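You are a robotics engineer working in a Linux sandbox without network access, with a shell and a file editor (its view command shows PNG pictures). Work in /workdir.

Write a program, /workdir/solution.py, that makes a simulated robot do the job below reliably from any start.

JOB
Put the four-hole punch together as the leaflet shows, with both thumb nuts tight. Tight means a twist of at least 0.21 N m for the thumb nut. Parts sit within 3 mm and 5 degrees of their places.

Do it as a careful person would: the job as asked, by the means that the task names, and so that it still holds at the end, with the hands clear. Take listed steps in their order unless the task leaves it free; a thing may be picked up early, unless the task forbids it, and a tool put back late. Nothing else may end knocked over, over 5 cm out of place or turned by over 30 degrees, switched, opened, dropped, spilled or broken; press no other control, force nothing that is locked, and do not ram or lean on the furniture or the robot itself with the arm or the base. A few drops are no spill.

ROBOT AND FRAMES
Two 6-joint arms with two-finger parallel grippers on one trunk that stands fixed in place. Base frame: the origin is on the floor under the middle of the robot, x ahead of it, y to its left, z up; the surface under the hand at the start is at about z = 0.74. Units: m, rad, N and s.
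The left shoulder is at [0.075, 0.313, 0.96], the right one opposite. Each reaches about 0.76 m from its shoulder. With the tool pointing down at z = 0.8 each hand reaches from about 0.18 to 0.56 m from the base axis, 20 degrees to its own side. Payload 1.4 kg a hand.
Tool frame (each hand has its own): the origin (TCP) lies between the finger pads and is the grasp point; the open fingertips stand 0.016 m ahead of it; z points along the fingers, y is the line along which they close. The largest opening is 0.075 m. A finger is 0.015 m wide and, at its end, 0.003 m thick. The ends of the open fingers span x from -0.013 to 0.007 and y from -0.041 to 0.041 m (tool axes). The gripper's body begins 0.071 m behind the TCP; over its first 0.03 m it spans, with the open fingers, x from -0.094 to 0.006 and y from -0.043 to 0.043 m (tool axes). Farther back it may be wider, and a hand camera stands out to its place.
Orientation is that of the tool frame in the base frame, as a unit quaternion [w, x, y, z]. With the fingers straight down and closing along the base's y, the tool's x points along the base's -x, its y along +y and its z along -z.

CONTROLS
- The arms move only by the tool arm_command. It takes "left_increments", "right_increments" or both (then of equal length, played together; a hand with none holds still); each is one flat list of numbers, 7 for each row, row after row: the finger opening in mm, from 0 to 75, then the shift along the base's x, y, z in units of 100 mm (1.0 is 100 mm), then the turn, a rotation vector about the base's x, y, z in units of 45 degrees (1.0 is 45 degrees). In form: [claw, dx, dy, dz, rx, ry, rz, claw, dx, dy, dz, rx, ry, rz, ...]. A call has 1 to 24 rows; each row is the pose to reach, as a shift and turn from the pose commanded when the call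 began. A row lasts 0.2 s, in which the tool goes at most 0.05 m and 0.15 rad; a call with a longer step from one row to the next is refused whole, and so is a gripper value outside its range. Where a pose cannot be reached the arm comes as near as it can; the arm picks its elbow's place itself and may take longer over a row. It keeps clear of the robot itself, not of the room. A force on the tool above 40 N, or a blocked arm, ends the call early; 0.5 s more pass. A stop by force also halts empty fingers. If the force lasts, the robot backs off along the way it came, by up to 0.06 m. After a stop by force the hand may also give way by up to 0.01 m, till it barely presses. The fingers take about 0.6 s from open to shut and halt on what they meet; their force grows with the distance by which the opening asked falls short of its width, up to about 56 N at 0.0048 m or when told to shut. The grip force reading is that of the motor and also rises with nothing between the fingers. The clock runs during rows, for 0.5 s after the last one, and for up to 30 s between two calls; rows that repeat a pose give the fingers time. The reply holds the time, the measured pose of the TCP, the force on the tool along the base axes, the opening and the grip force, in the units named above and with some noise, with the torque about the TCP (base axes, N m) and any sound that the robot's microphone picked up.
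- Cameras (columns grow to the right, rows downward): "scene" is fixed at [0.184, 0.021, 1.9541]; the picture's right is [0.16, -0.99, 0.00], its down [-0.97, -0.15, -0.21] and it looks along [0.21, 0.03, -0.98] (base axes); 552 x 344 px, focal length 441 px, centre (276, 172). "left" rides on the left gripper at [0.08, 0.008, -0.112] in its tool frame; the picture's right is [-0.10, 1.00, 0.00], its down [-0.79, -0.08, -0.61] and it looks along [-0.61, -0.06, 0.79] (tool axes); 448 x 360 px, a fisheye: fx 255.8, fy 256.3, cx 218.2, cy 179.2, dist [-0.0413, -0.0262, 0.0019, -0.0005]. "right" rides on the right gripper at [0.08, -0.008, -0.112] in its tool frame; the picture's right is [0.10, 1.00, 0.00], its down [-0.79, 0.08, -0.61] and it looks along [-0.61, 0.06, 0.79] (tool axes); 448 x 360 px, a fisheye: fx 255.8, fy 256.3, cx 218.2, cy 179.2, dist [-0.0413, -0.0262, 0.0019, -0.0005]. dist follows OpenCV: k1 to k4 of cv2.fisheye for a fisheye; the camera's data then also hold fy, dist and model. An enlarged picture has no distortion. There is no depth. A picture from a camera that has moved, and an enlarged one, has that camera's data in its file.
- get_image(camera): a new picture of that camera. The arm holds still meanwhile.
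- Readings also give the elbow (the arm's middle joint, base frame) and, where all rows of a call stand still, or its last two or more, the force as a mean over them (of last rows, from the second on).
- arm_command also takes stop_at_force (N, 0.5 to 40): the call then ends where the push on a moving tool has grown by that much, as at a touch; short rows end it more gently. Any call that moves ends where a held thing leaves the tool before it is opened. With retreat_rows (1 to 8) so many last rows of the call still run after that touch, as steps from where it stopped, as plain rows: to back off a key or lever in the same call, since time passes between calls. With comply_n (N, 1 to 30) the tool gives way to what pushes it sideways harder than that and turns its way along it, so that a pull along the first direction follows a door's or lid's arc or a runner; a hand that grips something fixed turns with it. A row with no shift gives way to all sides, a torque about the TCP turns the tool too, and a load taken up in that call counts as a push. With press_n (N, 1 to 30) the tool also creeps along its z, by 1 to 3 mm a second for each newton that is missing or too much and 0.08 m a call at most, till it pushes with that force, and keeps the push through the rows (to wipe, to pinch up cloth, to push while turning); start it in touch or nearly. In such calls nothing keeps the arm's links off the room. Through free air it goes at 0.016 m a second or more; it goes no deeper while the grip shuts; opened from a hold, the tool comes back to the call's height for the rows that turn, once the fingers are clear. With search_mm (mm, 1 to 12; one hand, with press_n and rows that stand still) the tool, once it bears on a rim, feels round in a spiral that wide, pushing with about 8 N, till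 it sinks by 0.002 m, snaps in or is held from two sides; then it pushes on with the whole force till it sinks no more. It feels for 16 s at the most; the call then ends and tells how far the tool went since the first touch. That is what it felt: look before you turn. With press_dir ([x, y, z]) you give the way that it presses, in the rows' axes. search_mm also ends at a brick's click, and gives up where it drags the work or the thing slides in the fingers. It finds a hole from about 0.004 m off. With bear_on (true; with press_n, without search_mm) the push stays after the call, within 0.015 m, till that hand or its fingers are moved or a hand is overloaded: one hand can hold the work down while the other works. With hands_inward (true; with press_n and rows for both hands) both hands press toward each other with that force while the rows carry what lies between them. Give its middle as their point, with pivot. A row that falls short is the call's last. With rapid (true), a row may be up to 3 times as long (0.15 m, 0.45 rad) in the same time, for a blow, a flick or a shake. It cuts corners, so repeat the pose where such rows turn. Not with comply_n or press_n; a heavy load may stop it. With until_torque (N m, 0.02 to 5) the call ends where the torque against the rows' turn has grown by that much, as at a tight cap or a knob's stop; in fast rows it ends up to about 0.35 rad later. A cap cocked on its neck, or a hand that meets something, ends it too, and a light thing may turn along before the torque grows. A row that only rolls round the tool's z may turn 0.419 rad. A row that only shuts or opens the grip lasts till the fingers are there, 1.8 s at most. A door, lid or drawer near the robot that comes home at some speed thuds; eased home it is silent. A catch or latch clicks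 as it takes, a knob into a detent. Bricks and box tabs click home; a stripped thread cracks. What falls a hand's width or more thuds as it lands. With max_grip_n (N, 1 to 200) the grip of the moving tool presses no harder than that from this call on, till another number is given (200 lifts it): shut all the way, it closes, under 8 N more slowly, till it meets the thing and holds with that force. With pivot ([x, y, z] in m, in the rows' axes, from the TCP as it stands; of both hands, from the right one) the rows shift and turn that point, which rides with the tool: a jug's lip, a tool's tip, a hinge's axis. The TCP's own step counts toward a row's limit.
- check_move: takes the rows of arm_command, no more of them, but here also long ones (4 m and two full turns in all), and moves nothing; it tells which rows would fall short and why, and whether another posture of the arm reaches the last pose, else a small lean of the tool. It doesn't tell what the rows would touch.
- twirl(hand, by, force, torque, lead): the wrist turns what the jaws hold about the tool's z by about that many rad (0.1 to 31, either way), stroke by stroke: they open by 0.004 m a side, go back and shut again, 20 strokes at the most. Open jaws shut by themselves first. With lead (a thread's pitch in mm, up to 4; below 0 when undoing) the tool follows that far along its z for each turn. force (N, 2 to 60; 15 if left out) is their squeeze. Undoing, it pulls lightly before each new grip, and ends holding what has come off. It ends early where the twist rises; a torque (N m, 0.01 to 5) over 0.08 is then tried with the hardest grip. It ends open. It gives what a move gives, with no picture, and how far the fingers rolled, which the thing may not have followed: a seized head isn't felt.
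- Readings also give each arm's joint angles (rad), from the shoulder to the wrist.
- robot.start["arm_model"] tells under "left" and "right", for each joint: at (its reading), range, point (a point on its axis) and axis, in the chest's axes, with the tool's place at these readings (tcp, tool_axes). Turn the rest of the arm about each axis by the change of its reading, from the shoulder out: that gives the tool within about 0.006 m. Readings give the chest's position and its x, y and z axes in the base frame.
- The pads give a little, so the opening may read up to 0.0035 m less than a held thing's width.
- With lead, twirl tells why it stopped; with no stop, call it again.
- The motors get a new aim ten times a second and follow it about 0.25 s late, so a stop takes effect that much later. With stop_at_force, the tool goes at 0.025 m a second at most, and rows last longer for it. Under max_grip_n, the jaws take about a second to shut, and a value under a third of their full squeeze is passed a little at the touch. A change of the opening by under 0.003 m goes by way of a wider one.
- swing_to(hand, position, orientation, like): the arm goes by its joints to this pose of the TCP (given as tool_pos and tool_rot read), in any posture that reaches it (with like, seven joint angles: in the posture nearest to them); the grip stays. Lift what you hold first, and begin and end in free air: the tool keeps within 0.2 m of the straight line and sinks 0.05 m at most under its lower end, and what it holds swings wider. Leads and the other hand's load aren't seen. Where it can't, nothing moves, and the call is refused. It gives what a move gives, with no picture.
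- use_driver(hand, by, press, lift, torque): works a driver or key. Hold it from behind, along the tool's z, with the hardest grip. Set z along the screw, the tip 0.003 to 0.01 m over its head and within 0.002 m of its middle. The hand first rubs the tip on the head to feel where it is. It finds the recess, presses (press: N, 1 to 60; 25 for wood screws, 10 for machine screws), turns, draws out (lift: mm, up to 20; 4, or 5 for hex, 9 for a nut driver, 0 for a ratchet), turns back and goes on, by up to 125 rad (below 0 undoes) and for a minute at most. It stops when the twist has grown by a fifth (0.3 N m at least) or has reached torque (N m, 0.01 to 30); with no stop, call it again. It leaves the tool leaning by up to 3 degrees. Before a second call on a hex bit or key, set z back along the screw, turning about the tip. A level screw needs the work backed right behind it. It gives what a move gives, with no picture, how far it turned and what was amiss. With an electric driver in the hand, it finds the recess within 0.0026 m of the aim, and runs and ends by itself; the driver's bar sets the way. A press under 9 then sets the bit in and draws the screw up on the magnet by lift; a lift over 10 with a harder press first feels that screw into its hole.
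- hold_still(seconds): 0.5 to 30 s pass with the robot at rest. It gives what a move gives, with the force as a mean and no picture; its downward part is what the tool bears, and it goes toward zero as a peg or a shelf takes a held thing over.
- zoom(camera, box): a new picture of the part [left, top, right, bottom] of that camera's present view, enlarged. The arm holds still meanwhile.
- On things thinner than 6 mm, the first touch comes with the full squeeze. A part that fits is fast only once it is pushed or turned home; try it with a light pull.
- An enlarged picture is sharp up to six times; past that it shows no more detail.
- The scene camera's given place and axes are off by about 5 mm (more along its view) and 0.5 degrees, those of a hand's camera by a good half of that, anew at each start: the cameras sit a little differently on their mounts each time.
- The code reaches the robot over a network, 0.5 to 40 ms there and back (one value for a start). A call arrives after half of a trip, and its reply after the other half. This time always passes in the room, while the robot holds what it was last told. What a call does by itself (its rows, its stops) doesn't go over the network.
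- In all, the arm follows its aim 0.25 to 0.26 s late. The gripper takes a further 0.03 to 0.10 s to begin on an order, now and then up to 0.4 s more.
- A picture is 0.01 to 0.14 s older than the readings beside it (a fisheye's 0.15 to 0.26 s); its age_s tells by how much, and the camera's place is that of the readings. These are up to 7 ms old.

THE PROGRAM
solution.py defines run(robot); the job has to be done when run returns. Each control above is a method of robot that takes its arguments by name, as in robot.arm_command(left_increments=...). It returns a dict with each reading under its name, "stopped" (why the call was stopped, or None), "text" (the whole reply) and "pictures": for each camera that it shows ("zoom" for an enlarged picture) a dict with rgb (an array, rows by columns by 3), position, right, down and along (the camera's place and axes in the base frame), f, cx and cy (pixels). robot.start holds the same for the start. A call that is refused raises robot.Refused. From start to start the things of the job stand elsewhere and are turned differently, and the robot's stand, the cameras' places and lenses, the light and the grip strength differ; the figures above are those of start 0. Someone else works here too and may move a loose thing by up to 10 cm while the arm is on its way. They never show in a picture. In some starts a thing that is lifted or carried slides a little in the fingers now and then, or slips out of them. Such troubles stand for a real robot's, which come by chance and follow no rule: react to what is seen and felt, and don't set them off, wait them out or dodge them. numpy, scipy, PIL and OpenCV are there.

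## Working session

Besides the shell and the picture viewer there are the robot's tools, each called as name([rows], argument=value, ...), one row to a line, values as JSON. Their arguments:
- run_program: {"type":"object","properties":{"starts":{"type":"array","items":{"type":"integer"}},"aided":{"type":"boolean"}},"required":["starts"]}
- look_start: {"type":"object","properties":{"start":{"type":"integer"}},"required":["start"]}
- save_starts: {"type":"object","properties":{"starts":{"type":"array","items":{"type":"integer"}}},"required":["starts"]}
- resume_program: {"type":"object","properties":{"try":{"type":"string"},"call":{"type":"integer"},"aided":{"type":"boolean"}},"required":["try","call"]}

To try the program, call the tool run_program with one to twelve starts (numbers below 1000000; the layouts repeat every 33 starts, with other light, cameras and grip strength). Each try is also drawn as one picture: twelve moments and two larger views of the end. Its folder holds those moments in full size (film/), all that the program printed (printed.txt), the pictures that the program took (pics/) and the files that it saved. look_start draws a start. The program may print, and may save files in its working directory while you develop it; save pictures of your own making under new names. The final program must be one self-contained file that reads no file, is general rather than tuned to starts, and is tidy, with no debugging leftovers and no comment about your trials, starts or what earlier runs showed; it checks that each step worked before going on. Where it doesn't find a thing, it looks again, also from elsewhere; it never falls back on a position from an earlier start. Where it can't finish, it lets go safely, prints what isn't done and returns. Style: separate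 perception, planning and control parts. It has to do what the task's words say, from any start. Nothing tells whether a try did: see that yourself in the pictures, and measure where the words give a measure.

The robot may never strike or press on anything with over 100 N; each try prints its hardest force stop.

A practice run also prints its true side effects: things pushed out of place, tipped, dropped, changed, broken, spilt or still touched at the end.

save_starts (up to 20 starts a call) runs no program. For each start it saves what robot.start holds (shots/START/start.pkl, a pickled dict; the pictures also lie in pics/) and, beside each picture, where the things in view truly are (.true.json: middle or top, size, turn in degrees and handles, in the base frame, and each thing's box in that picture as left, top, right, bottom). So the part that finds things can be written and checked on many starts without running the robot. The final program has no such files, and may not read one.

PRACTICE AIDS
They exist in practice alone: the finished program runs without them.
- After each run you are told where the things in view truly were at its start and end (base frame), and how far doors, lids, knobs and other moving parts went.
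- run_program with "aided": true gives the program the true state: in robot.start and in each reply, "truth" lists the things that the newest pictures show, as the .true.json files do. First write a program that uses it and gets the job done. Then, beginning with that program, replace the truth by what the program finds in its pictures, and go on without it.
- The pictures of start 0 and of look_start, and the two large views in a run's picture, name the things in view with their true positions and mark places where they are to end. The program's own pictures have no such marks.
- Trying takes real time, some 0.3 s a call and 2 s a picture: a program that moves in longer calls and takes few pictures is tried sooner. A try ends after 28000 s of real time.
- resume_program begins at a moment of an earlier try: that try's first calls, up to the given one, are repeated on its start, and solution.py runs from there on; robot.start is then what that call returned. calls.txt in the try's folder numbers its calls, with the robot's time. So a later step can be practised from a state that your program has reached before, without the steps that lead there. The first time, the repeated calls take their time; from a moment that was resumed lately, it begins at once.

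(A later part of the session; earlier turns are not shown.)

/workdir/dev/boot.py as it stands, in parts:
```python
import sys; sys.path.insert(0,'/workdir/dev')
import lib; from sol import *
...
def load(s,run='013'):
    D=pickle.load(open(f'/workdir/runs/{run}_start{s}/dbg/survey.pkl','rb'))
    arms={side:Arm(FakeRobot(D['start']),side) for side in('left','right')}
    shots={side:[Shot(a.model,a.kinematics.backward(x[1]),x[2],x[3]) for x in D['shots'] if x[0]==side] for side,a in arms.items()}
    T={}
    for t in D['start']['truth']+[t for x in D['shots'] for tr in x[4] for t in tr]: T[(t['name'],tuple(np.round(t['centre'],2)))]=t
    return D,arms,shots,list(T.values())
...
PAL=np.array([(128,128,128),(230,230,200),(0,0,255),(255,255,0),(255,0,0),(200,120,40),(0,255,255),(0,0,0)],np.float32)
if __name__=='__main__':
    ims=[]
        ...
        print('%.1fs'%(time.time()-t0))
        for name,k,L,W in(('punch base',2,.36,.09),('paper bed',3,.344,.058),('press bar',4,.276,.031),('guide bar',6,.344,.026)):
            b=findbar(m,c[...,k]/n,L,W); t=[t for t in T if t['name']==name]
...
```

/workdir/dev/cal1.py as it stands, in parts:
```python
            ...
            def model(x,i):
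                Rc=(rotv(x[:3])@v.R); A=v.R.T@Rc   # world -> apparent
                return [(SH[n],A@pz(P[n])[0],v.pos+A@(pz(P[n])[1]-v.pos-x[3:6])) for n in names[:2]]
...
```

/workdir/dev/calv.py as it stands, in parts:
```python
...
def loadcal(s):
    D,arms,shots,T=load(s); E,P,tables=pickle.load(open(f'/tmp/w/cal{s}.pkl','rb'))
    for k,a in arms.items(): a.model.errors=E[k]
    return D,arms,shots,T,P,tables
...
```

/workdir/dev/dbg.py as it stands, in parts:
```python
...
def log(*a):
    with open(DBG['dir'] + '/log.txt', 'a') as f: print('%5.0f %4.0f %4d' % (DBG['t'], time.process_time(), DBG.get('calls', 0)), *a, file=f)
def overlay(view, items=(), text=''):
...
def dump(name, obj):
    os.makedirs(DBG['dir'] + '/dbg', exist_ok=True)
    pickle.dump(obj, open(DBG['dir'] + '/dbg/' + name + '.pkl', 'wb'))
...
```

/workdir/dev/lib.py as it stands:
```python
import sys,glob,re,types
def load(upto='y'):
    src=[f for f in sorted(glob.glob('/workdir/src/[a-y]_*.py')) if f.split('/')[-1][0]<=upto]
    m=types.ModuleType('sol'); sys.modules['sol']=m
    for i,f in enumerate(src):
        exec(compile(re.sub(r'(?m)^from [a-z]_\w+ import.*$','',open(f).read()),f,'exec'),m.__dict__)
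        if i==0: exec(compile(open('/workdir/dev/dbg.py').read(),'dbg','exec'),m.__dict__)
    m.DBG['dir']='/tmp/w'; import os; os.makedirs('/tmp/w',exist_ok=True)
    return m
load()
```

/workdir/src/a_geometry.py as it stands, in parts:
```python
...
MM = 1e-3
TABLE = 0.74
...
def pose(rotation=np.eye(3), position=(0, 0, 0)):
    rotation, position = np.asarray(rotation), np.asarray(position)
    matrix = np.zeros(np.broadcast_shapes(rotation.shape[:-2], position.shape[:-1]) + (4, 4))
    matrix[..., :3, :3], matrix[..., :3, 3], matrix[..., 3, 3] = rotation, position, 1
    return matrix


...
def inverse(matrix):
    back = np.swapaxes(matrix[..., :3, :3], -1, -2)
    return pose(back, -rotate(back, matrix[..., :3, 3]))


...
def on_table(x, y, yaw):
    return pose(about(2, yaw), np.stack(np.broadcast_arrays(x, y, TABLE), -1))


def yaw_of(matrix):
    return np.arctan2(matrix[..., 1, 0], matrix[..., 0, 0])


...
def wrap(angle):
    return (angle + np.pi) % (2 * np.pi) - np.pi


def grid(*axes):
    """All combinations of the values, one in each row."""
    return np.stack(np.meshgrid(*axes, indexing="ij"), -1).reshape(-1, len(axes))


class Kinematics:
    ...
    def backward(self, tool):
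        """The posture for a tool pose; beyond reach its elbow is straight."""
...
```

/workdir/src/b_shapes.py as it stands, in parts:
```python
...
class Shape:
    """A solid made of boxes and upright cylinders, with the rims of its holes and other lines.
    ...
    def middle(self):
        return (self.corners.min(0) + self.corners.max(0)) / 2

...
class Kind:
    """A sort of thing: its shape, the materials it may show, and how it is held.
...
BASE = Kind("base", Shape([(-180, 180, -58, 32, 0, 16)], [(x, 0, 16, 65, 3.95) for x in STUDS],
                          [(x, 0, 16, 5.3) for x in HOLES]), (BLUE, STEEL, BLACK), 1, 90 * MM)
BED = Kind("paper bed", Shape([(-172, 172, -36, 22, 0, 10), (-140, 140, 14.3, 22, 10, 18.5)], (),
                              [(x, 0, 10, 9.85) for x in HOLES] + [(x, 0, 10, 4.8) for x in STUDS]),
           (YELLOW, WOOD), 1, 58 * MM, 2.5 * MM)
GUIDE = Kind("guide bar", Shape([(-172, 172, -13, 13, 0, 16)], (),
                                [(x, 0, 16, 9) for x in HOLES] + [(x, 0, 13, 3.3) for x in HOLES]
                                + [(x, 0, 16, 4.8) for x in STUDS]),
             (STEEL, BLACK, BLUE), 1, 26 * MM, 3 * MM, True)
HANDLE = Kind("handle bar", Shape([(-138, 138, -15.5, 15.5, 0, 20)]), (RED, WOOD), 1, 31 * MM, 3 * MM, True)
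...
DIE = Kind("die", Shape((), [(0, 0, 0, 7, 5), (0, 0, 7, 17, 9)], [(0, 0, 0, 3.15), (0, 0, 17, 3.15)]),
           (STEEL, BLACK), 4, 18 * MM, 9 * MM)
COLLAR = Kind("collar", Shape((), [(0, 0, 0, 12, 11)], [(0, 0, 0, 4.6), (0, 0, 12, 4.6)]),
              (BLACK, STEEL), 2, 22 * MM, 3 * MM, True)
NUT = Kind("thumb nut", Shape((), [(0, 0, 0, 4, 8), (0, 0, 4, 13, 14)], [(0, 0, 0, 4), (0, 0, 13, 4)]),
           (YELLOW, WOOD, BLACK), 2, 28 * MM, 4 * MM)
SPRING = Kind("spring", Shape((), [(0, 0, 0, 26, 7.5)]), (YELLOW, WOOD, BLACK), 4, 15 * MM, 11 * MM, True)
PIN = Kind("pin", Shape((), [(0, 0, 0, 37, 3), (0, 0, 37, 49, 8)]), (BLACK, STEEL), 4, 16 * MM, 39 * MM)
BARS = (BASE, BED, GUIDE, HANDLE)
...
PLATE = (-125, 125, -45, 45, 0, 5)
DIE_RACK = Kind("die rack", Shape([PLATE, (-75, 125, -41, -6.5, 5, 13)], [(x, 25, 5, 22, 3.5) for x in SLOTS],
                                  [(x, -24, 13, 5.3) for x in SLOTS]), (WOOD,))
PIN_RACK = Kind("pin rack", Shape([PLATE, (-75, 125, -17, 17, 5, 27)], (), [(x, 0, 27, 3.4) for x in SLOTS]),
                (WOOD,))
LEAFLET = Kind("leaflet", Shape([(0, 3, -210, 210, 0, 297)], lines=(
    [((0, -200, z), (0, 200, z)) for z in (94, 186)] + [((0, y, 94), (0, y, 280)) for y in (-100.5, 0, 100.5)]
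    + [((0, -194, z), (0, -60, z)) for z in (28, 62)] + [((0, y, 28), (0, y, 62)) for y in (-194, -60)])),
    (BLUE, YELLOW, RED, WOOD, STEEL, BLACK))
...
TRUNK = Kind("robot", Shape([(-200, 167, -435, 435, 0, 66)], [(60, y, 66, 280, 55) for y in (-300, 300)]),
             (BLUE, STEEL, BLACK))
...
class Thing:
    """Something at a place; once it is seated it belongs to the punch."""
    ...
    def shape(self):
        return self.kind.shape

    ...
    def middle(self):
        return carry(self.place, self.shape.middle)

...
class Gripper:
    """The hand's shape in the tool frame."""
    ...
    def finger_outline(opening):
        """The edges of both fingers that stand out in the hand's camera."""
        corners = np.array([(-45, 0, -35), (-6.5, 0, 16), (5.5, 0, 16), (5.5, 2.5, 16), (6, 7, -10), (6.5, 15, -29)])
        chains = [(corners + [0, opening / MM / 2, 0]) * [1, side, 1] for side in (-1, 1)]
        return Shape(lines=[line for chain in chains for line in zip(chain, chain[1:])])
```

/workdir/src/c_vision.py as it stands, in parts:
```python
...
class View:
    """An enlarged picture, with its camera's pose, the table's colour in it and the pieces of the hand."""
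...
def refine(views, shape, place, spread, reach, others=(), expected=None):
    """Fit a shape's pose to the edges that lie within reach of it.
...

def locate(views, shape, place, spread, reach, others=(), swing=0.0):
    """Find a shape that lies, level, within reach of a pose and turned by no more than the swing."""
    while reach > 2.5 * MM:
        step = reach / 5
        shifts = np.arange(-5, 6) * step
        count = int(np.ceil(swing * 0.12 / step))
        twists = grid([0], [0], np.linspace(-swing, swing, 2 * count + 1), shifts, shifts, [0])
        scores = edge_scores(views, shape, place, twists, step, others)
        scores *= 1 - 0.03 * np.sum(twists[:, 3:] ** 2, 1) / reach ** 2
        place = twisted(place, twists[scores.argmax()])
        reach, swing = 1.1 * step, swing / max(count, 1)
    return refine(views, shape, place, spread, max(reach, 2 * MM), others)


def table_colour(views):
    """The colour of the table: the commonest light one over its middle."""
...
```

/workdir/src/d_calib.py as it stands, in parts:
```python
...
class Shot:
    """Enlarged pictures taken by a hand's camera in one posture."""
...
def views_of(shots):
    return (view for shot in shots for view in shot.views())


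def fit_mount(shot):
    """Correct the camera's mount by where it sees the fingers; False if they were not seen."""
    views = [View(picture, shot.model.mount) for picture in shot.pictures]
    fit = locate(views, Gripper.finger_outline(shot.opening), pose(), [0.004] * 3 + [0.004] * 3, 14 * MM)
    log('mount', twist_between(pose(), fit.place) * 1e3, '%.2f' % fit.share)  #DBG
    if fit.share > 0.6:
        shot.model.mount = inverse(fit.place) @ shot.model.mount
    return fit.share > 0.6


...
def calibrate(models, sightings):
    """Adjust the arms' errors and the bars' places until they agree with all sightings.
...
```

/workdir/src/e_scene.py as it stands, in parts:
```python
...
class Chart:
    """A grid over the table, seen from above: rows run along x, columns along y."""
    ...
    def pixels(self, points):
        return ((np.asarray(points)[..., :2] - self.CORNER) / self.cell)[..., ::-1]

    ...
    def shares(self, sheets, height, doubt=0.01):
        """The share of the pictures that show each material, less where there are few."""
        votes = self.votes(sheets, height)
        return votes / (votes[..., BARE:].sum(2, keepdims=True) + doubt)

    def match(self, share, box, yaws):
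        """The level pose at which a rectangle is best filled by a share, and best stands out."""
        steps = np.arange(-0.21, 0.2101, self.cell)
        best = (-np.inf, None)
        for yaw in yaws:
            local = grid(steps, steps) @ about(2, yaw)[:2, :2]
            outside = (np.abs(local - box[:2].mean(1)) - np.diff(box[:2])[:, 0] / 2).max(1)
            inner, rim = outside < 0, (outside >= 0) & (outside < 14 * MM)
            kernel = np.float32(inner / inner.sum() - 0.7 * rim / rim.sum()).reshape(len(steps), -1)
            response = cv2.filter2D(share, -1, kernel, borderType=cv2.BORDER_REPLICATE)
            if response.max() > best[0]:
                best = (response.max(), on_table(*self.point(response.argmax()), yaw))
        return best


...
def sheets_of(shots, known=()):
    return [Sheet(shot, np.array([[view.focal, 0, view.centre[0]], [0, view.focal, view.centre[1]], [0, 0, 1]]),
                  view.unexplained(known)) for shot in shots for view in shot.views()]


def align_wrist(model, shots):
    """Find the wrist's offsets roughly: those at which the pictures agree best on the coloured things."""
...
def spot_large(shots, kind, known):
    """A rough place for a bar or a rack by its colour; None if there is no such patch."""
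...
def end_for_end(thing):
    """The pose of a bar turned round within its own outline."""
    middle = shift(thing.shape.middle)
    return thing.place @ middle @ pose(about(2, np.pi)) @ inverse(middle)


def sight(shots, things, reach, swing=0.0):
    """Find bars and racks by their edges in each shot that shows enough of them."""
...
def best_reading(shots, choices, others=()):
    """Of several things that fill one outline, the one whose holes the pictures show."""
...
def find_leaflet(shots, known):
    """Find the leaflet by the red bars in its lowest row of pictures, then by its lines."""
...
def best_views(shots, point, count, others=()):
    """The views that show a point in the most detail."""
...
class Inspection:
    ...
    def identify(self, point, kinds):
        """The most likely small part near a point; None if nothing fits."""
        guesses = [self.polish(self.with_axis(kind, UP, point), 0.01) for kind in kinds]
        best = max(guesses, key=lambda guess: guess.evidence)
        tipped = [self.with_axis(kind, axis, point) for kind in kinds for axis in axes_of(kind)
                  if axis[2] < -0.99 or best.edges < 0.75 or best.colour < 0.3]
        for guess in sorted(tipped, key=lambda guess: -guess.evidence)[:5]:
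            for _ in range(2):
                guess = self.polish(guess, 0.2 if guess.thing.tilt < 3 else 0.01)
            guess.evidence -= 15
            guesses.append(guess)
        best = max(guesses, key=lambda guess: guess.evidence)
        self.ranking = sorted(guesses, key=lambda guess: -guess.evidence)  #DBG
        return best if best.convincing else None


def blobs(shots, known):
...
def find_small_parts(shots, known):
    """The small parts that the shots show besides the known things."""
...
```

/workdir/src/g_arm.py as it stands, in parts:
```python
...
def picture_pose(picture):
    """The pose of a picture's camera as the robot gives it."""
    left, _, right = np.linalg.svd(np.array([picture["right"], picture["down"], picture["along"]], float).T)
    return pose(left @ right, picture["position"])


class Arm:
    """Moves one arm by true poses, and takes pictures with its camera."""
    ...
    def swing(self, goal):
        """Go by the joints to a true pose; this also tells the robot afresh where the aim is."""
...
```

```bash
cd /workdir && sed -n 1,25p dev/boot.py; cat > dev/surv.py <<'EOF'
import sys,pickle,time; sys.path.insert(0,'/workdir/dev'); import lib; from sol import *
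class FakeRobot:
    def __init__(s,start): s.start=start
def load(s,run='018'):
    D=pickle.load(open(f'/workdir/runs/{run}_start{s}/dbg/survey.pkl','rb')); r=FakeRobot(D['start'])
    arms={k:Arm(r,k) for k in('left','right')}; shots={k:[] for k in arms}; fing={k:[] for k in arms}; T=list(D['start']['truth'])
    def mk(side,op,pics):
        a=arms[side]; return Shot(a.model,a.kinematics.backward(picture_pose(pics[-1])@inverse(a.given_mount)),op,pics)
    for side,read,op,pics,tr in D['shots']:
        shots[side].append(mk(side,op,pics))
        for t in tr: T+=t or []
    for side,read,op,pics in D['fingers']: fing[side].append(mk(side,op,pics))
    U=[]
    for t in T:
        if not any(u['name']==t['name'] and np.linalg.norm(np.subtract(u['centre'],t['centre']))<.004 for u in U): U.append(t)
    return arms,shots,fing,U
NAMES={'punch base':BASE,'paper bed':BED,'press bar':HANDLE,'guide bar':GUIDE,'punch die':DIE,'return spring':SPRING,'punch pin':PIN,'spacer collar':COLLAR,'thumb nut':NUT}
def big(s,run='018'):
    t0=time.time(); arms,shots,fing,T=load(s,run); log('==== start',s)
    for k,a in arms.items():
        a.model.table=table_colour(views_of(shots[k]))
        any(fit_mount(f) for f in fing[k])
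        align_wrist(a.model,shots[k])
    S=shots['left']+shots['right']; models=[a.model for a in arms.values()]
    trunk=Thing(TRUNK,on_table(0,0,0)); things=[]
    for kind in(BASE,BED,HANDLE,GUIDE):
        t=spot_large(S,kind,things+[trunk])
        if t: things.append(t)
        else: print('missing',kind.name)
    sg=sight(S,things,.018,.04); off=calibrate(models,sg)
    print(s,'r1',len(sg),np.percentile(off,[50,80,100]),'%.1fs'%(time.time()-t0),end=' ')
    for i,t in enumerate(things):
        if t.kind in(BASE,BED): things[i]=best_reading(S,[t,Thing(t.kind,end_for_end(t))],[o for o in things if o is not t])
    sg=sight(S,things,.005); off=calibrate(models,sg)
    print('r2',len(sg),np.percentile(off,[50,80,100]),'%.1fs'%(time.time()-t0))
    for t in things:
        tt=[x for x in T if NAMES.get(x['name']) is t.kind]
        if tt: print('     ',t.kind.name,(t.middle[:2]-tt[0]['centre'][:2])*1e3,'%.1f'%np.degrees(wrap(yaw_of(t.place)-np.radians(tt[0]['yaw']))),end='')
    print()
    return arms,S,T,things,trunk
if __name__=='__main__':
    for s in map(int,sys.argv[1:]):
        arms,S,T,things,trunk=big(s)
        pickle.dump(({k:(a.model.errors,a.model.mount,a.model.table) for k,a in arms.items()},[(t.kind.name,t.place) for t in things]),open(f'/tmp/w/cal{s}.pkl','wb'))
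EOF
rm -f /tmp/w/log.txt; export OMP_NUM_THREADS=1; (python3 dev/surv.py 0 2 7 10 > /tmp/w/a.txt 2>&1 &  python3 dev/surv.py 11 16 17 18 > /tmp/w/b.txt 2>&1; wait); cat /tmp/w/a.txt /tmp/w/b.txt; cat /tmp/w/log.txt | head -60
```

```text
import sys; sys.path.insert(0,'/workdir/dev')
import lib; from sol import *
import pickle,glob,time
class FakeRobot:
    def __init__(s,st): s.start=st
def load(s,run='013'):
    D=pickle.load(open(f'/workdir/runs/{run}_start{s}/dbg/survey.pkl','rb'))
    arms={side:Arm(FakeRobot(D['start']),side) for side in('left','right')}
    shots={side:[Shot(a.model,a.kinematics.backward(x[1]),x[2],x[3]) for x in D['shots'] if x[0]==side] for side,a in arms.items()}
    T={}
    for t in D['start']['truth']+[t for x in D['shots'] for tr in x[4] for t in tr]: T[(t['name'],tuple(np.round(t['centre'],2)))]=t
    return D,arms,shots,list(T.values())
NAMES=['none','table','blue','yellow','red','wood','steel','black']
def labels(view,table):
    tone=np.log((cv2.GaussianBlur(view.rgb,(0,0),0.7).astype(np.float32)+6)/np.float32(table+6))
    warm,red,light=tone[...,0]-tone[...,2],tone[...,0]-tone[...,1],tone.mean(2)
    L=np.ones(warm.shape,np.uint8)
    L[(warm<-0.15)]=6
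    L[(light<-0.85)&(np.abs(warm+.2)<.35)]=7
    L[(warm<-0.38)&(red<-0.15)&(light<-.25)]=2
    L[(warm>.3)&(red>.12)]=5
    L[(warm>.6)&(red<.3*warm)]=3
    L[(red>.45)&(red>.7*warm)]=4
    L[view.masked]=0
    return L
0 r1 46 [ 2.9  4.3 12.7] 16.9s r2 45 [ 2.3  3.6 10.5] 21.6s
      base [ 0.3 -2.4] 0.2      paper bed [-0.9 -2.3] 0.0
2 r1 46 [ 3.3  5.6 12.3] 18.7s r2 47 [2.8 3.8 9.3] 24.4s
      base [0.2 0.9] 0.1      paper bed [0.7 1.2] 0.4
7 r1 44 [2.9 4.1 9.4] 18.3s r2 44 [2.5 3.5 8.2] 23.0s
      base [-1. -5.] 0.0      paper bed [-1.5 -4.9] -0.3
10 r1 47 [ 2.4  4.  14.8] 15.1s r2 46 [1.9 3.  7.5] 19.5s
      base [0.8 3. ] 0.1      paper bed [-0.1  3.3] -0.0
11 r1 52 [ 2.4  4.  12.9] 16.4s r2 52 [ 2.2  3.5 12.5] 22.8s
      base [-1.  -0.8] -0.4      paper bed [-0.3 -0.6] -0.2      guide bar [-1.7 -1. ] 0.3
16 r1 30 [ 2.8  6.6 15.1] 16.5s r2 34 [ 2.2  3.4 15.7] 22.2s
      base [-0.   4.1] -0.2      paper bed [0.  4.6] -0.3
17 r1 44 [ 3.1  5.8 11.7] 18.9s r2 44 [ 2.4  4.1 11.5] 23.9s
      base [-1.4  0.1] 0.1      paper bed [ 0.5 -0.3] -0.0
18 r1 48 [ 2.4  4.7 15. ] 17.4s r2 47 [2.1 3.4 7.9] 22.1s
      base [0.  0.6] 0.1      paper bed [0.3 0.9] -0.6
    0    1    0 ==== start 11
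    0    1    0 ==== start 0
    0    1    0 mount [ 1.1  4.1  0.3  1.5  1.  -0.7] 0.81
    0    1    0 mount [-5.1  5.3  1.4 -0.8 -6.2 -0.3] 0.84
    0    2    0 mount [ 2.7  1.3 -1.1  1.3 -0.6 -2.3] 0.76
    0    2    0 mount [ 4.4  4.4 -3.3 -0.3  2.6  0.7] 0.76
    0    4    0 spot base 0.71 [ 478. -152.] -87
    0    6    0 spot paper bed 0.67 [472. 100.] 0
    0    6    0 spot base 0.66 [472.  52.] -90
    0    7    0 spot handle bar 0.72 [ 502. -452.] 0
    0    7    0 spot paper bed 0.70 [448. 298.] 0
    0    9    0 spot guide bar 0.68 [ 436. -386.] 0
    0    9    0 spot handle bar 0.64 [ 478. -242.] 3
    0   11    0 spot guide bar 0.59 [ 466. -176.] -6
    0   18    0 reading ['base', 'base'] [ 503.7 -295. ]
    0   18    0 reading ['base', 'base'] [ 330.9 -314.6]
    0   19    0 reading ['paper bed', 'paper bed'] [1104.  -587.5]
    0   19    0 reading ['paper bed', 'paper bed'] [ 990.1 -467. ]
    0   22    0 ==== start 2
    0   22    0 mount [ 1.2  3.3 -0.3  4.6  2.2 -5. ] 0.76
    0   23    0 ==== start 16
    0   23    0 mount [-1.2  3.5  2.2 -3.5  0.3  4. ] 0.73
    0   23    0 mount [-6.7  5.2  3.8  2.2 -4.7 -1.1] 0.79
    0   24    0 mount [ 8.7  4.5 -4.7  1.1  2.4  1.2] 0.82
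    0   26    0 spot base 0.68 [454. -26.] -90
    0   27    0 spot base 0.49 [ 376. -200.] -12
    0   28    0 spot paper bed 0.69 [580.  10.] -84
    0   29    0 spot paper bed 0.60 [334.   4.] 3
    0   30    0 spot handle bar 0.67 [ 430. -338.] 3
    0   31    0 spot handle bar 0.60 [ 490. -542.] -3
    0   32    0 spot guide bar 0.62 [ 448. -284.] -3
    0   32    0 spot guide bar 0.52 [ 130. -752.] -90
    0   40    0 reading ['base', 'base'] [-252.4  329.2]
    0   42    0 reading ['base', 'base'] [ 291.9 -285.5]
    0   42    0 reading ['paper bed', 'paper bed'] [ 891.8 -385.1]
    0   43    0 reading ['paper bed', 'paper bed'] [ 949.7 -634.7]
    0   45    0 ==== start 17
    0   45    0 mount [-1.3  1.7  1.9  0.4 -1.3 -2.9] 0.75
    0   46    0 ==== start 7
    0   47    0 mount [ 5.   0.4 -4.9 -5.4  1.3  3.9] 0.52
    0   47    0 mount [ 2.3  0.3 -0.6 -4.7  1.6  6.4] 0.42
    0   47    0 mount [-1.1  2.9 -0.6  3.3  0.1 -2.4] 0.78
    0   48    0 mount [-0.3  1.9  0.3  5.7 -1.1 -4.2] 0.73
    0   50    0 spot base 0.66 [334.  58.] 81
    0   52    0 spot base 0.71 [496.  40.] -84
    0   52    0 spot paper bed 0.70 [448. 298.] 0
    0   53    0 spot paper bed 0.70 [484. 286.] 0
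    0   54    0 spot handle bar 0.62 [ 490. -242.] 3
    0   55    0 spot handle bar 0.64 [ 460. -248.] 6
    0   56    0 spot guide bar 0.65 [ 460. -176.] -3
    0   57    0 spot guide bar 0.52 [ 484. -176.] 0
    0   64    0 reading ['base', 'base'] [-356.6  367.9]
    0   66    0 reading ['base', 'base'] [ 344.3 -381.9]
    0   65    0 reading ['paper bed', 'paper bed'] [ 988.6 -567.1]
    0   66    0 reading ['paper bed', 'paper bed'] [1044.5 -537.3]
    0   69    0 ==== start 18
    0   69    0 mount [-0.1  3.7  1.8  0.9 -0.8 -2.9] 0.83
    0   69    0 ==== start 10
    0   69    0 mount [ 1.3  4.9 -0.9 -0.4  1.1  2. ] 0.83
    0   70    0 mount [-1.4  4.5 -0.5  1.6 -1.  -1.1] 0.80
```

```bash
cd /workdir && cat > dev/mos.py <<'EOF'
from surv import *
def cal(s):
    arms,shots,fing,T=load(s); E,B=pickle.load(open(f'/tmp/w/cal{s}.pkl','rb'))
    for k,a in arms.items(): a.model.errors,a.model.mount,a.model.table=E[k]
    K={k.name:k for k in BARS}
    return arms,shots['left']+shots['right'],T,[Thing(K[n],p) for n,p in B],fing
PAL=np.array([(0,0,0),(200,200,200),(0,0,255),(255,255,0),(255,0,0),(160,100,30),(0,255,255),(60,60,60)],np.float32)
def mosaic(S,h=.012,cell=.002):
    c=Chart(cell); tot=np.zeros(c.shape+(3,),np.float32); n=np.zeros(c.shape,np.float32)
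    plane=np.array([[0,cell,c.CORNER[0]],[cell,0,c.CORNER[1]],[0,0,TABLE+h],[0,0,1]])
    for v in views_of(S):
        W=np.array([[v.focal,0,v.centre[0]],[0,v.focal,v.centre[1]],[0,0,1]])@inverse(v.camera)[:3]@plane
        m=cv2.warpPerspective((~v.masked).astype(np.float32),W,c.shape[::-1],flags=cv2.WARP_INVERSE_MAP|cv2.INTER_NEAREST)
        tot+=cv2.warpPerspective(v.rgb,W,c.shape[::-1],flags=cv2.WARP_INVERSE_MAP|cv2.INTER_LINEAR)*m[...,None]; n+=m
    return (tot/np.maximum(n,1)[...,None]).astype(np.uint8),c,n
if __name__=='__main__':
    for s in map(int,sys.argv[1:]):
        arms,S,T,things,fing=cal(s); im,c,n=mosaic(S); sh=c.shares(sheets_of(S),.012)
        im2=(sh[...,1:]@PAL[1:]).astype(np.uint8)
        cv2.imwrite(f'/tmp/w/mos{s}.png',np.vstack([im[::-1,::-1],im2[::-1,::-1]])[:,:,::-1])
EOF
export OMP_NUM_THREADS=1; cd dev; python3 mos.py 16 7; python3 - <<'EOF'
from mos import *
arms,shots,fing,T=load(7)
ims=[]
for k in fing:
    for f in fing[k]:
        v=View(f.pictures[0],f.model.mount)
        fit=locate([v],Gripper.finger_outline(f.opening),pose(),[0.004]*3+[0.004]*3,14*MM)
        ims.append(overlay(v,[Thing(Kind('f',Gripper.finger_outline(f.opening),()),fit.place)],'%.2f'%fit.share))
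print([i.shape for i in ims])
cv2.imwrite('/tmp/w/f.png',np.hstack(ims)[:,:,::-1])
EOF
```

```text
[(448, 448, 3), (448, 448, 3), (448, 448, 3), (448, 448, 3)]
```

View /tmp/w/mos16.png

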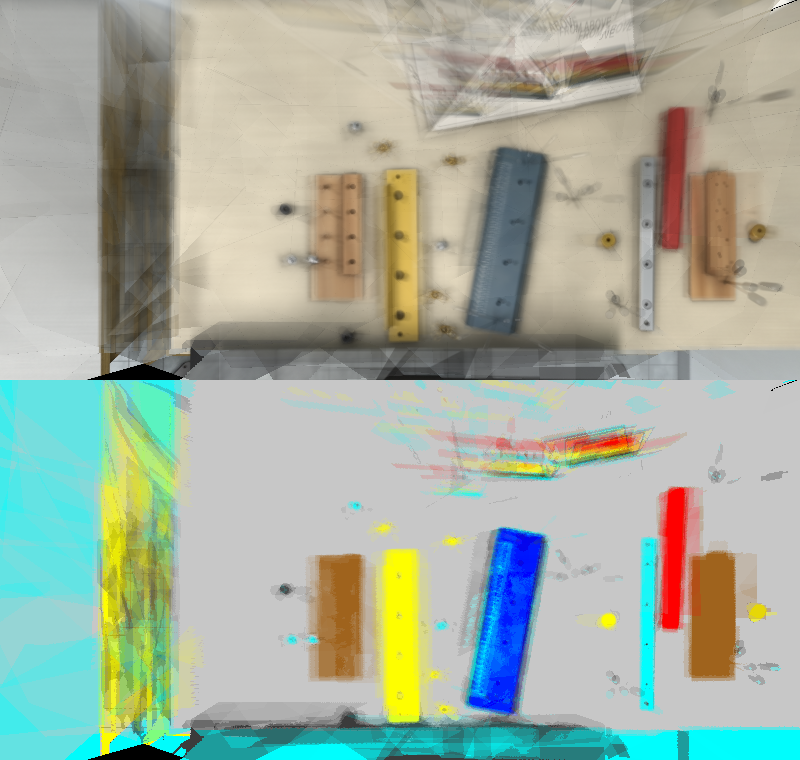

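View /tmp/w/f.png

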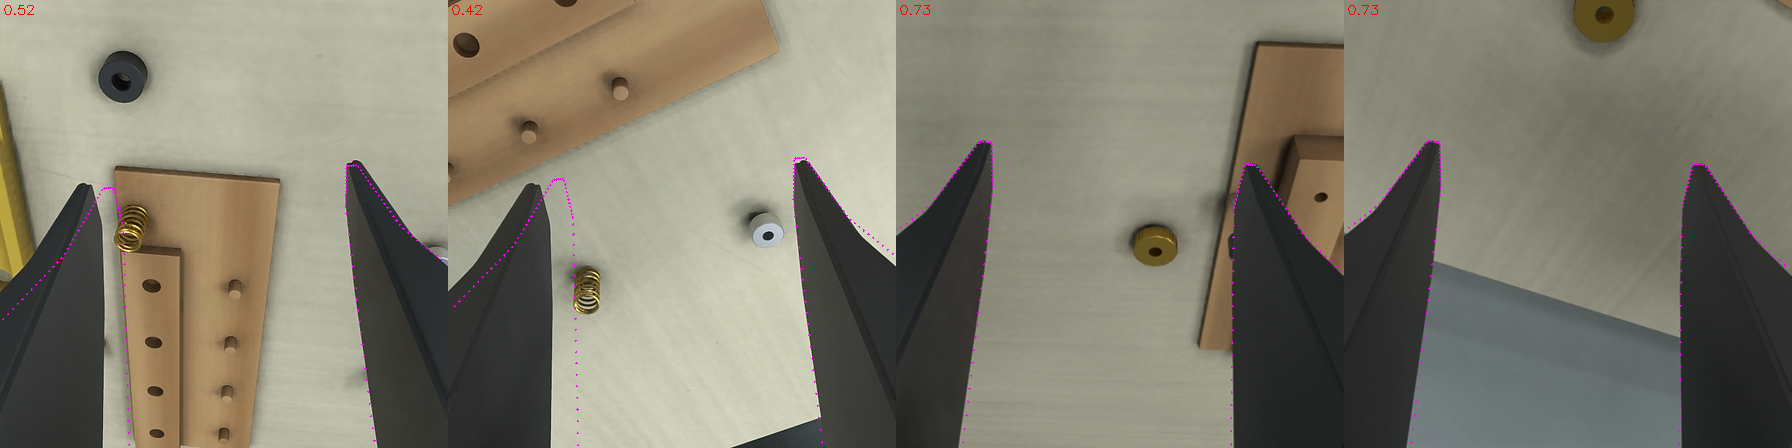

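```bash
cd /workdir && python3 - <<'EOF'
import re
p='src/c_vision.py'; s=open(p).read()
s=s.replace('''def locate(views, shape, place, spread, reach, others=(), swing=0.0):
    """Find a shape that lies, level, within reach of a pose and turned by no more than the swing."""
    while reach > 2.5 * MM:
        step = reach / 5
        shifts = np.arange(-5, 6) * step
        count = int(np.ceil(swing * 0.12 / step))
        twists = grid([0], [0], np.linspace(-swing, swing, 2 * count + 1), shifts, shifts, [0])
''','''def locate(views, shape, place, spread, reach, others=(), swing=0.0, level=True):
    """Find a shape that lies within reach of a pose, turned about z by no more than the swing."""
    while reach > 2.5 * MM:
        step = reach / 5
        shifts = np.arange(-5, 6) * step
        count = int(np.ceil(swing * 0.12 / step))
        twists = grid([0], [0], np.linspace(-swing, swing, 2 * count + 1), shifts, shifts, [0] if level else shifts)
''')
open(p,'w').write(s)
p='src/d_calib.py'; s=open(p).read()
s=s.replace("[0.004] * 3 + [0.004] * 3, 14 * MM)","[0.004] * 6, 11 * MM, level=False)")
open(p,'w').write(s)
p='src/e_scene.py'; s=open(p).read()
s=s.replace('''        steps = np.arange(-0.21, 0.2101, self.cell)
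        best = (-np.inf, None)
''','''        steps = np.arange(-0.21, 0.2101, self.cell)
        best = (-np.inf, None)
        near_robot = int((0.2 - self.CORNER[0]) / self.cell)
''').replace('''            response = cv2.filter2D(share, -1, kernel, borderType=cv2.BORDER_REPLICATE)
''','''            response = cv2.filter2D(share, -1, kernel, borderType=cv2.BORDER_REPLICATE)
            response[:near_robot] = 0
''')
open(p,'w').write(s)
p='dev/surv.py'; s=open(p).read()
s=s.replace("    for t in things:\n        tt=","""    for _ in range(2):
        r=spot_large(S,DIE_RACK,things+[trunk])
        if r:
            sg=sight(S,[r],.008,.04); print('rack',len(sg),end=' ')
            r.place=refine(best_views(S,r.middle,6),Shape([PLATE]),r.place,[1e-4,1e-4,.05,.01,.01,1e-5],6*MM,things).place
            things.append(best_reading(S,[Thing(k,p) for k in(DIE_RACK,PIN_RACK) for p in(r.place,end_for_end(r))],things))
    print('%.1fs'%(time.time()-t0))
    for t in things:\n        tt=""")
open(p,'w').write(s)
p='dev/mos.py'; s=open(p).read()
s=s.replace("for k in BARS}","for k in BARS+(DIE_RACK,PIN_RACK,LEAFLET)}")
open(p,'w').write(s)
EOF
rm -f /tmp/w/log.txt; export OMP_NUM_THREADS=1; (python3 dev/surv.py 0 2 7 10 > /tmp/w/a.txt 2>&1 &  python3 dev/surv.py 11 16 17 18 > /tmp/w/b.txt 2>&1; wait); cat /tmp/w/a.txt /tmp/w/b.txt; grep -E "mount|rack" /tmp/w/log.txt | cut -c16-
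```

```text
0 r1 45 [ 2.8  4.5 12.6] 14.6s r2 45 [ 2.6  3.6 12.7] 19.4s
rack 12 rack 11 27.9s
      base [ 0.6 -2.7] 0.2      paper bed [-0.5 -2.5] -0.0
2 r1 46 [ 3.2  4.6 12.8] 14.5s r2 46 [2.7 3.8 9.4] 19.2s
rack 5 rack 13 27.6s
      base [0.2 0.9] 0.1      paper bed [0.7 1.3] 0.4
7 r1 44 [3.  4.1 9.4] 13.5s r2 44 [2.6 3.4 8.3] 18.3s
rack 12 rack 10 27.7s
      base [ 0.2 -4.9] -0.0      paper bed [-0.1 -4.6] -0.4
10 r1 47 [ 2.4  4.5 14.6] 13.2s r2 46 [1.8 3.  7.5] 17.9s
rack 11 rack 10 25.4s
      base [0.8 3. ] 0.1      paper bed [-0.1  3.4] -0.0
11 r1 52 [ 2.4  4.  13. ] 14.8s r2 52 [ 2.2  3.5 12.4] 19.8s
rack 7 rack 11 27.4s
      base [-1.  -0.8] -0.4      paper bed [-0.3 -0.6] -0.2      guide bar [-1.7 -1. ] 0.3
16 r1 41 [ 4.   8.7 15.7] 13.6s r2 43 [ 2.3  3.5 13.3] 18.1s
rack 5 rack 14 25.5s
      base [-0.1  4.3] -0.2      paper bed [-0.3  4.8] -0.2
17 r1 44 [ 3.2  5.6 11.6] 13.1s r2 44 [ 2.4  4.1 11.4] 17.7s
rack 12 rack 11 26.4s
      base [-1.4  0.2] 0.1      paper bed [ 0.6 -0.2] -0.1
18 r1 47 [ 2.4  5.4 15.1] 14.0s r2 47 [2.1 3.3 7.8] 18.7s
rack 12 rack 7 26.4s
      base [-0.3  0.5] 0.1      paper bed [0.4 1. ] -0.5
 mount [ 0.7  4.   0.5  1.5  1.  -0.8] 0.82
 mount [-5.1  5.3  1.4 -0.8 -6.2 -0.3] 0.84
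 mount [ 2.2  1.7 -0.7  1.3 -0.6 -2.4] 0.74
 mount [ 4.4  4.5 -3.4 -0.3  2.6  0.7] 0.77
 spot die rack 0.84 [484. 412.] 0
 spot die rack 0.82 [ 484. -536.] 0
 reading ['die rack', 'die rack', 'pin rack', 'pin rack'] [ 470.5   19.4 -162.5 -160.3]
 reading ['die rack', 'die rack', 'pin rack', 'pin rack'] [-168.4 -190.5  158.6   94.5]
 spot die rack 0.80 [ 478. -350.] -3
 spot die rack 0.80 [484. 220.] 0
 reading ['die rack', 'die rack', 'pin rack', 'pin rack'] [ 185.4   25.5 -104.  -115.3]
 mount [-0.1  3.1  1.3 -3.7  0.2  4.6] 0.77
 reading ['die rack', 'die rack', 'pin rack', 'pin rack'] [ -94.5 -155.5  196.8   93.6]
 mount [ 1.8  3.5 -0.8  4.6  2.2 -5.1] 0.81
 mount [ 8.6  4.5 -4.7  1.1  2.4  1.2] 0.82
 mount [-6.6  4.6  4.1  2.3 -4.7 -1.1] 0.79
 spot die rack 0.82 [ 388. -632.] 0
 reading ['die rack', 'die rack', 'pin rack', 'pin rack'] [-103.6 -110.6  101.    65.2]
 spot die rack 0.85 [ 436. -434.] 0
 spot die rack 0.75 [388. 118.] 0
 reading ['die rack', 'die rack', 'pin rack', 'pin rack'] [-220.4 -210.1  289.5  172.9]
 reading ['die rack', 'die rack', 'pin rack', 'pin rack'] [395.3  15.2 -32.1 -51.5]
 spot die rack 0.78 [442. 286.] 0
 mount [-1.4  2.1  1.8  0.4 -1.3 -3. ] 0.76
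 mount [-1.1  2.9 -0.5  3.3  0.1 -2.4] 0.80
 reading ['die rack', 'die rack', 'pin rack', 'pin rack'] [ 238.    30.3 -114.6 -131.4]
 mount [ 0.2  1.1  0.8  2.9 -0.5 -7.3] 0.78
 mount [ 0.2  1.5 -0.2  5.7 -1.1 -4.2] 0.75
 spot die rack 0.81 [484. 418.] 0
 reading ['die rack', 'die rack', 'pin rack', 'pin rack'] [ 431.7   19.8 -135.9 -137.4]
 spot die rack 0.83 [484. 412.] 0
 spot die rack 0.79 [ 400. -350.] -9
 reading ['die rack', 'die rack', 'pin rack', 'pin rack'] [ 444.5   59.4 -165.2 -164.4]
 reading ['die rack', 'die rack', 'pin rack', 'pin rack'] [-160.4 -191.4  214.9  119.2]
 mount [ 0.3  3.6  1.6  0.9 -0.8 -3. ] 0.82
 mount [-1.5  3.9 -0.7  1.6 -1.  -1.1] 0.79
 spot die rack 0.75 [ 424. -362.] 0
 reading ['die rack', 'die rack', 'pin rack', 'pin rack'] [ -93.4 -140.   193.2  114.4]
 mount [ 1.7  4.5 -1.1 -0.4  1.1  2. ] 0.82
 mount [-1.5  4.3  1.2 -1.5 -0.9 -0.7] 0.77
 spot die rack 0.84 [484. 316.] 0
 reading ['die rack', 'die rack', 'pin rack', 'pin rack'] [ 380.6   10.1  -93.3 -112.9]
 spot die rack 0.80 [ 448. -338.] 9
 spot die rack 0.79 [ 406. -452.] -6
 reading ['die rack', 'die rack', 'pin rack', 'pin rack'] [-108.4 -224.7  209.3  117.9]
 reading ['die rack', 'die rack', 'pin rack', 'pin rack'] [-201.6 -206.6  302.4  180.8]
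 spot die rack 0.80 [388. 400.] 0
 reading ['die rack', 'die rack', 'pin rack', 'pin rack'] [ 457.8  -16.5  -90.  -111.8]
```

```bash
cd /workdir && cat > dev/small.py <<'EOF'
from mos import *
from collections import Counter
def small(s):
    t0=time.time(); arms,S,T,things,fing=cal(s); log('==== start',s); trunk=Thing(TRUNK,on_table(0,0,0))
    lf=find_leaflet(S,things+[trunk]); known=things+[trunk]+([lf] if lf else [])
    t1=time.time(); parts=find_small_parts(S,known)
    print(s,'leaflet',lf is not None,'%.1f %.1fs'%(t1-t0,time.time()-t1),dict(Counter(p.kind.name for p in parts)))
    b=[x for x in T if x['name']=='punch base'][0]; d=things[0].middle-b['centre']; d[2]=0
    for t in T:
        k=NAMES.get(t['name'])
        if k and k.small:
            c=[p for p in parts if p.kind is k]; p=min(c,key=lambda p:np.linalg.norm(p.middle-d-t['centre'])) if c else None
            e=(p.middle-d-t['centre'])*1e3 if p else np.full(3,99.)
            if np.abs(e).max()>3 or t.get('tilt',0)>5 or p.tilt>.1: print('    ',k.name,np.multiply(t['centre'],1e3),'tilt',t.get('tilt'),'err',e,'%.0f'%np.degrees(p.tilt) if p else '')
    im,c,n=mosaic(S,cell=.001)
    for p in known+parts:
        for pc in p.pieces: cv2.polylines(im,[cv2.convexHull(np.round(c.pixels(pc)*8).astype(np.int32))],True,(255,0,255) if p in parts else (0,160,0),1,shift=3)
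    im=np.ascontiguousarray(im[::-1,::-1])
    for p in parts:
        u=np.array(c.shape[::-1])-c.pixels(p.middle); cv2.putText(im,p.kind.name+(' %.0f'%np.degrees(p.tilt) if p.tilt>.1 else ''),(int(u[0])+12,int(u[1])),0,.45,(200,0,0),1)
    cv2.imwrite(f'/tmp/w/mos{s}.png',im[:,:,::-1])
    pickle.dump([(t.kind.name,t.place) for t in known+parts],open(f'/tmp/w/world{s}.pkl','wb'))
if __name__=='__main__':
    for s in map(int,sys.argv[1:]): small(s)
EOF
rm -f /tmp/w/log.txt; export OMP_NUM_THREADS=1; (python3 dev/small.py 0 2 7 10 > /tmp/w/a.txt 2>&1 ; cp /tmp/w/log.txt /tmp/w/log0.txt) &  (python3 dev/small.py 11 16 17 18 > /tmp/w/b.txt 2>&1); wait; cat /tmp/w/a.txt /tmp/w/b.txt; grep -E "leaflet" /tmp/w/log.txt | cut -c16-
```

```text
Still running in the background as job /tmp/bash_jobs.1000/fc50ac3988e0 (pid 3680).
```

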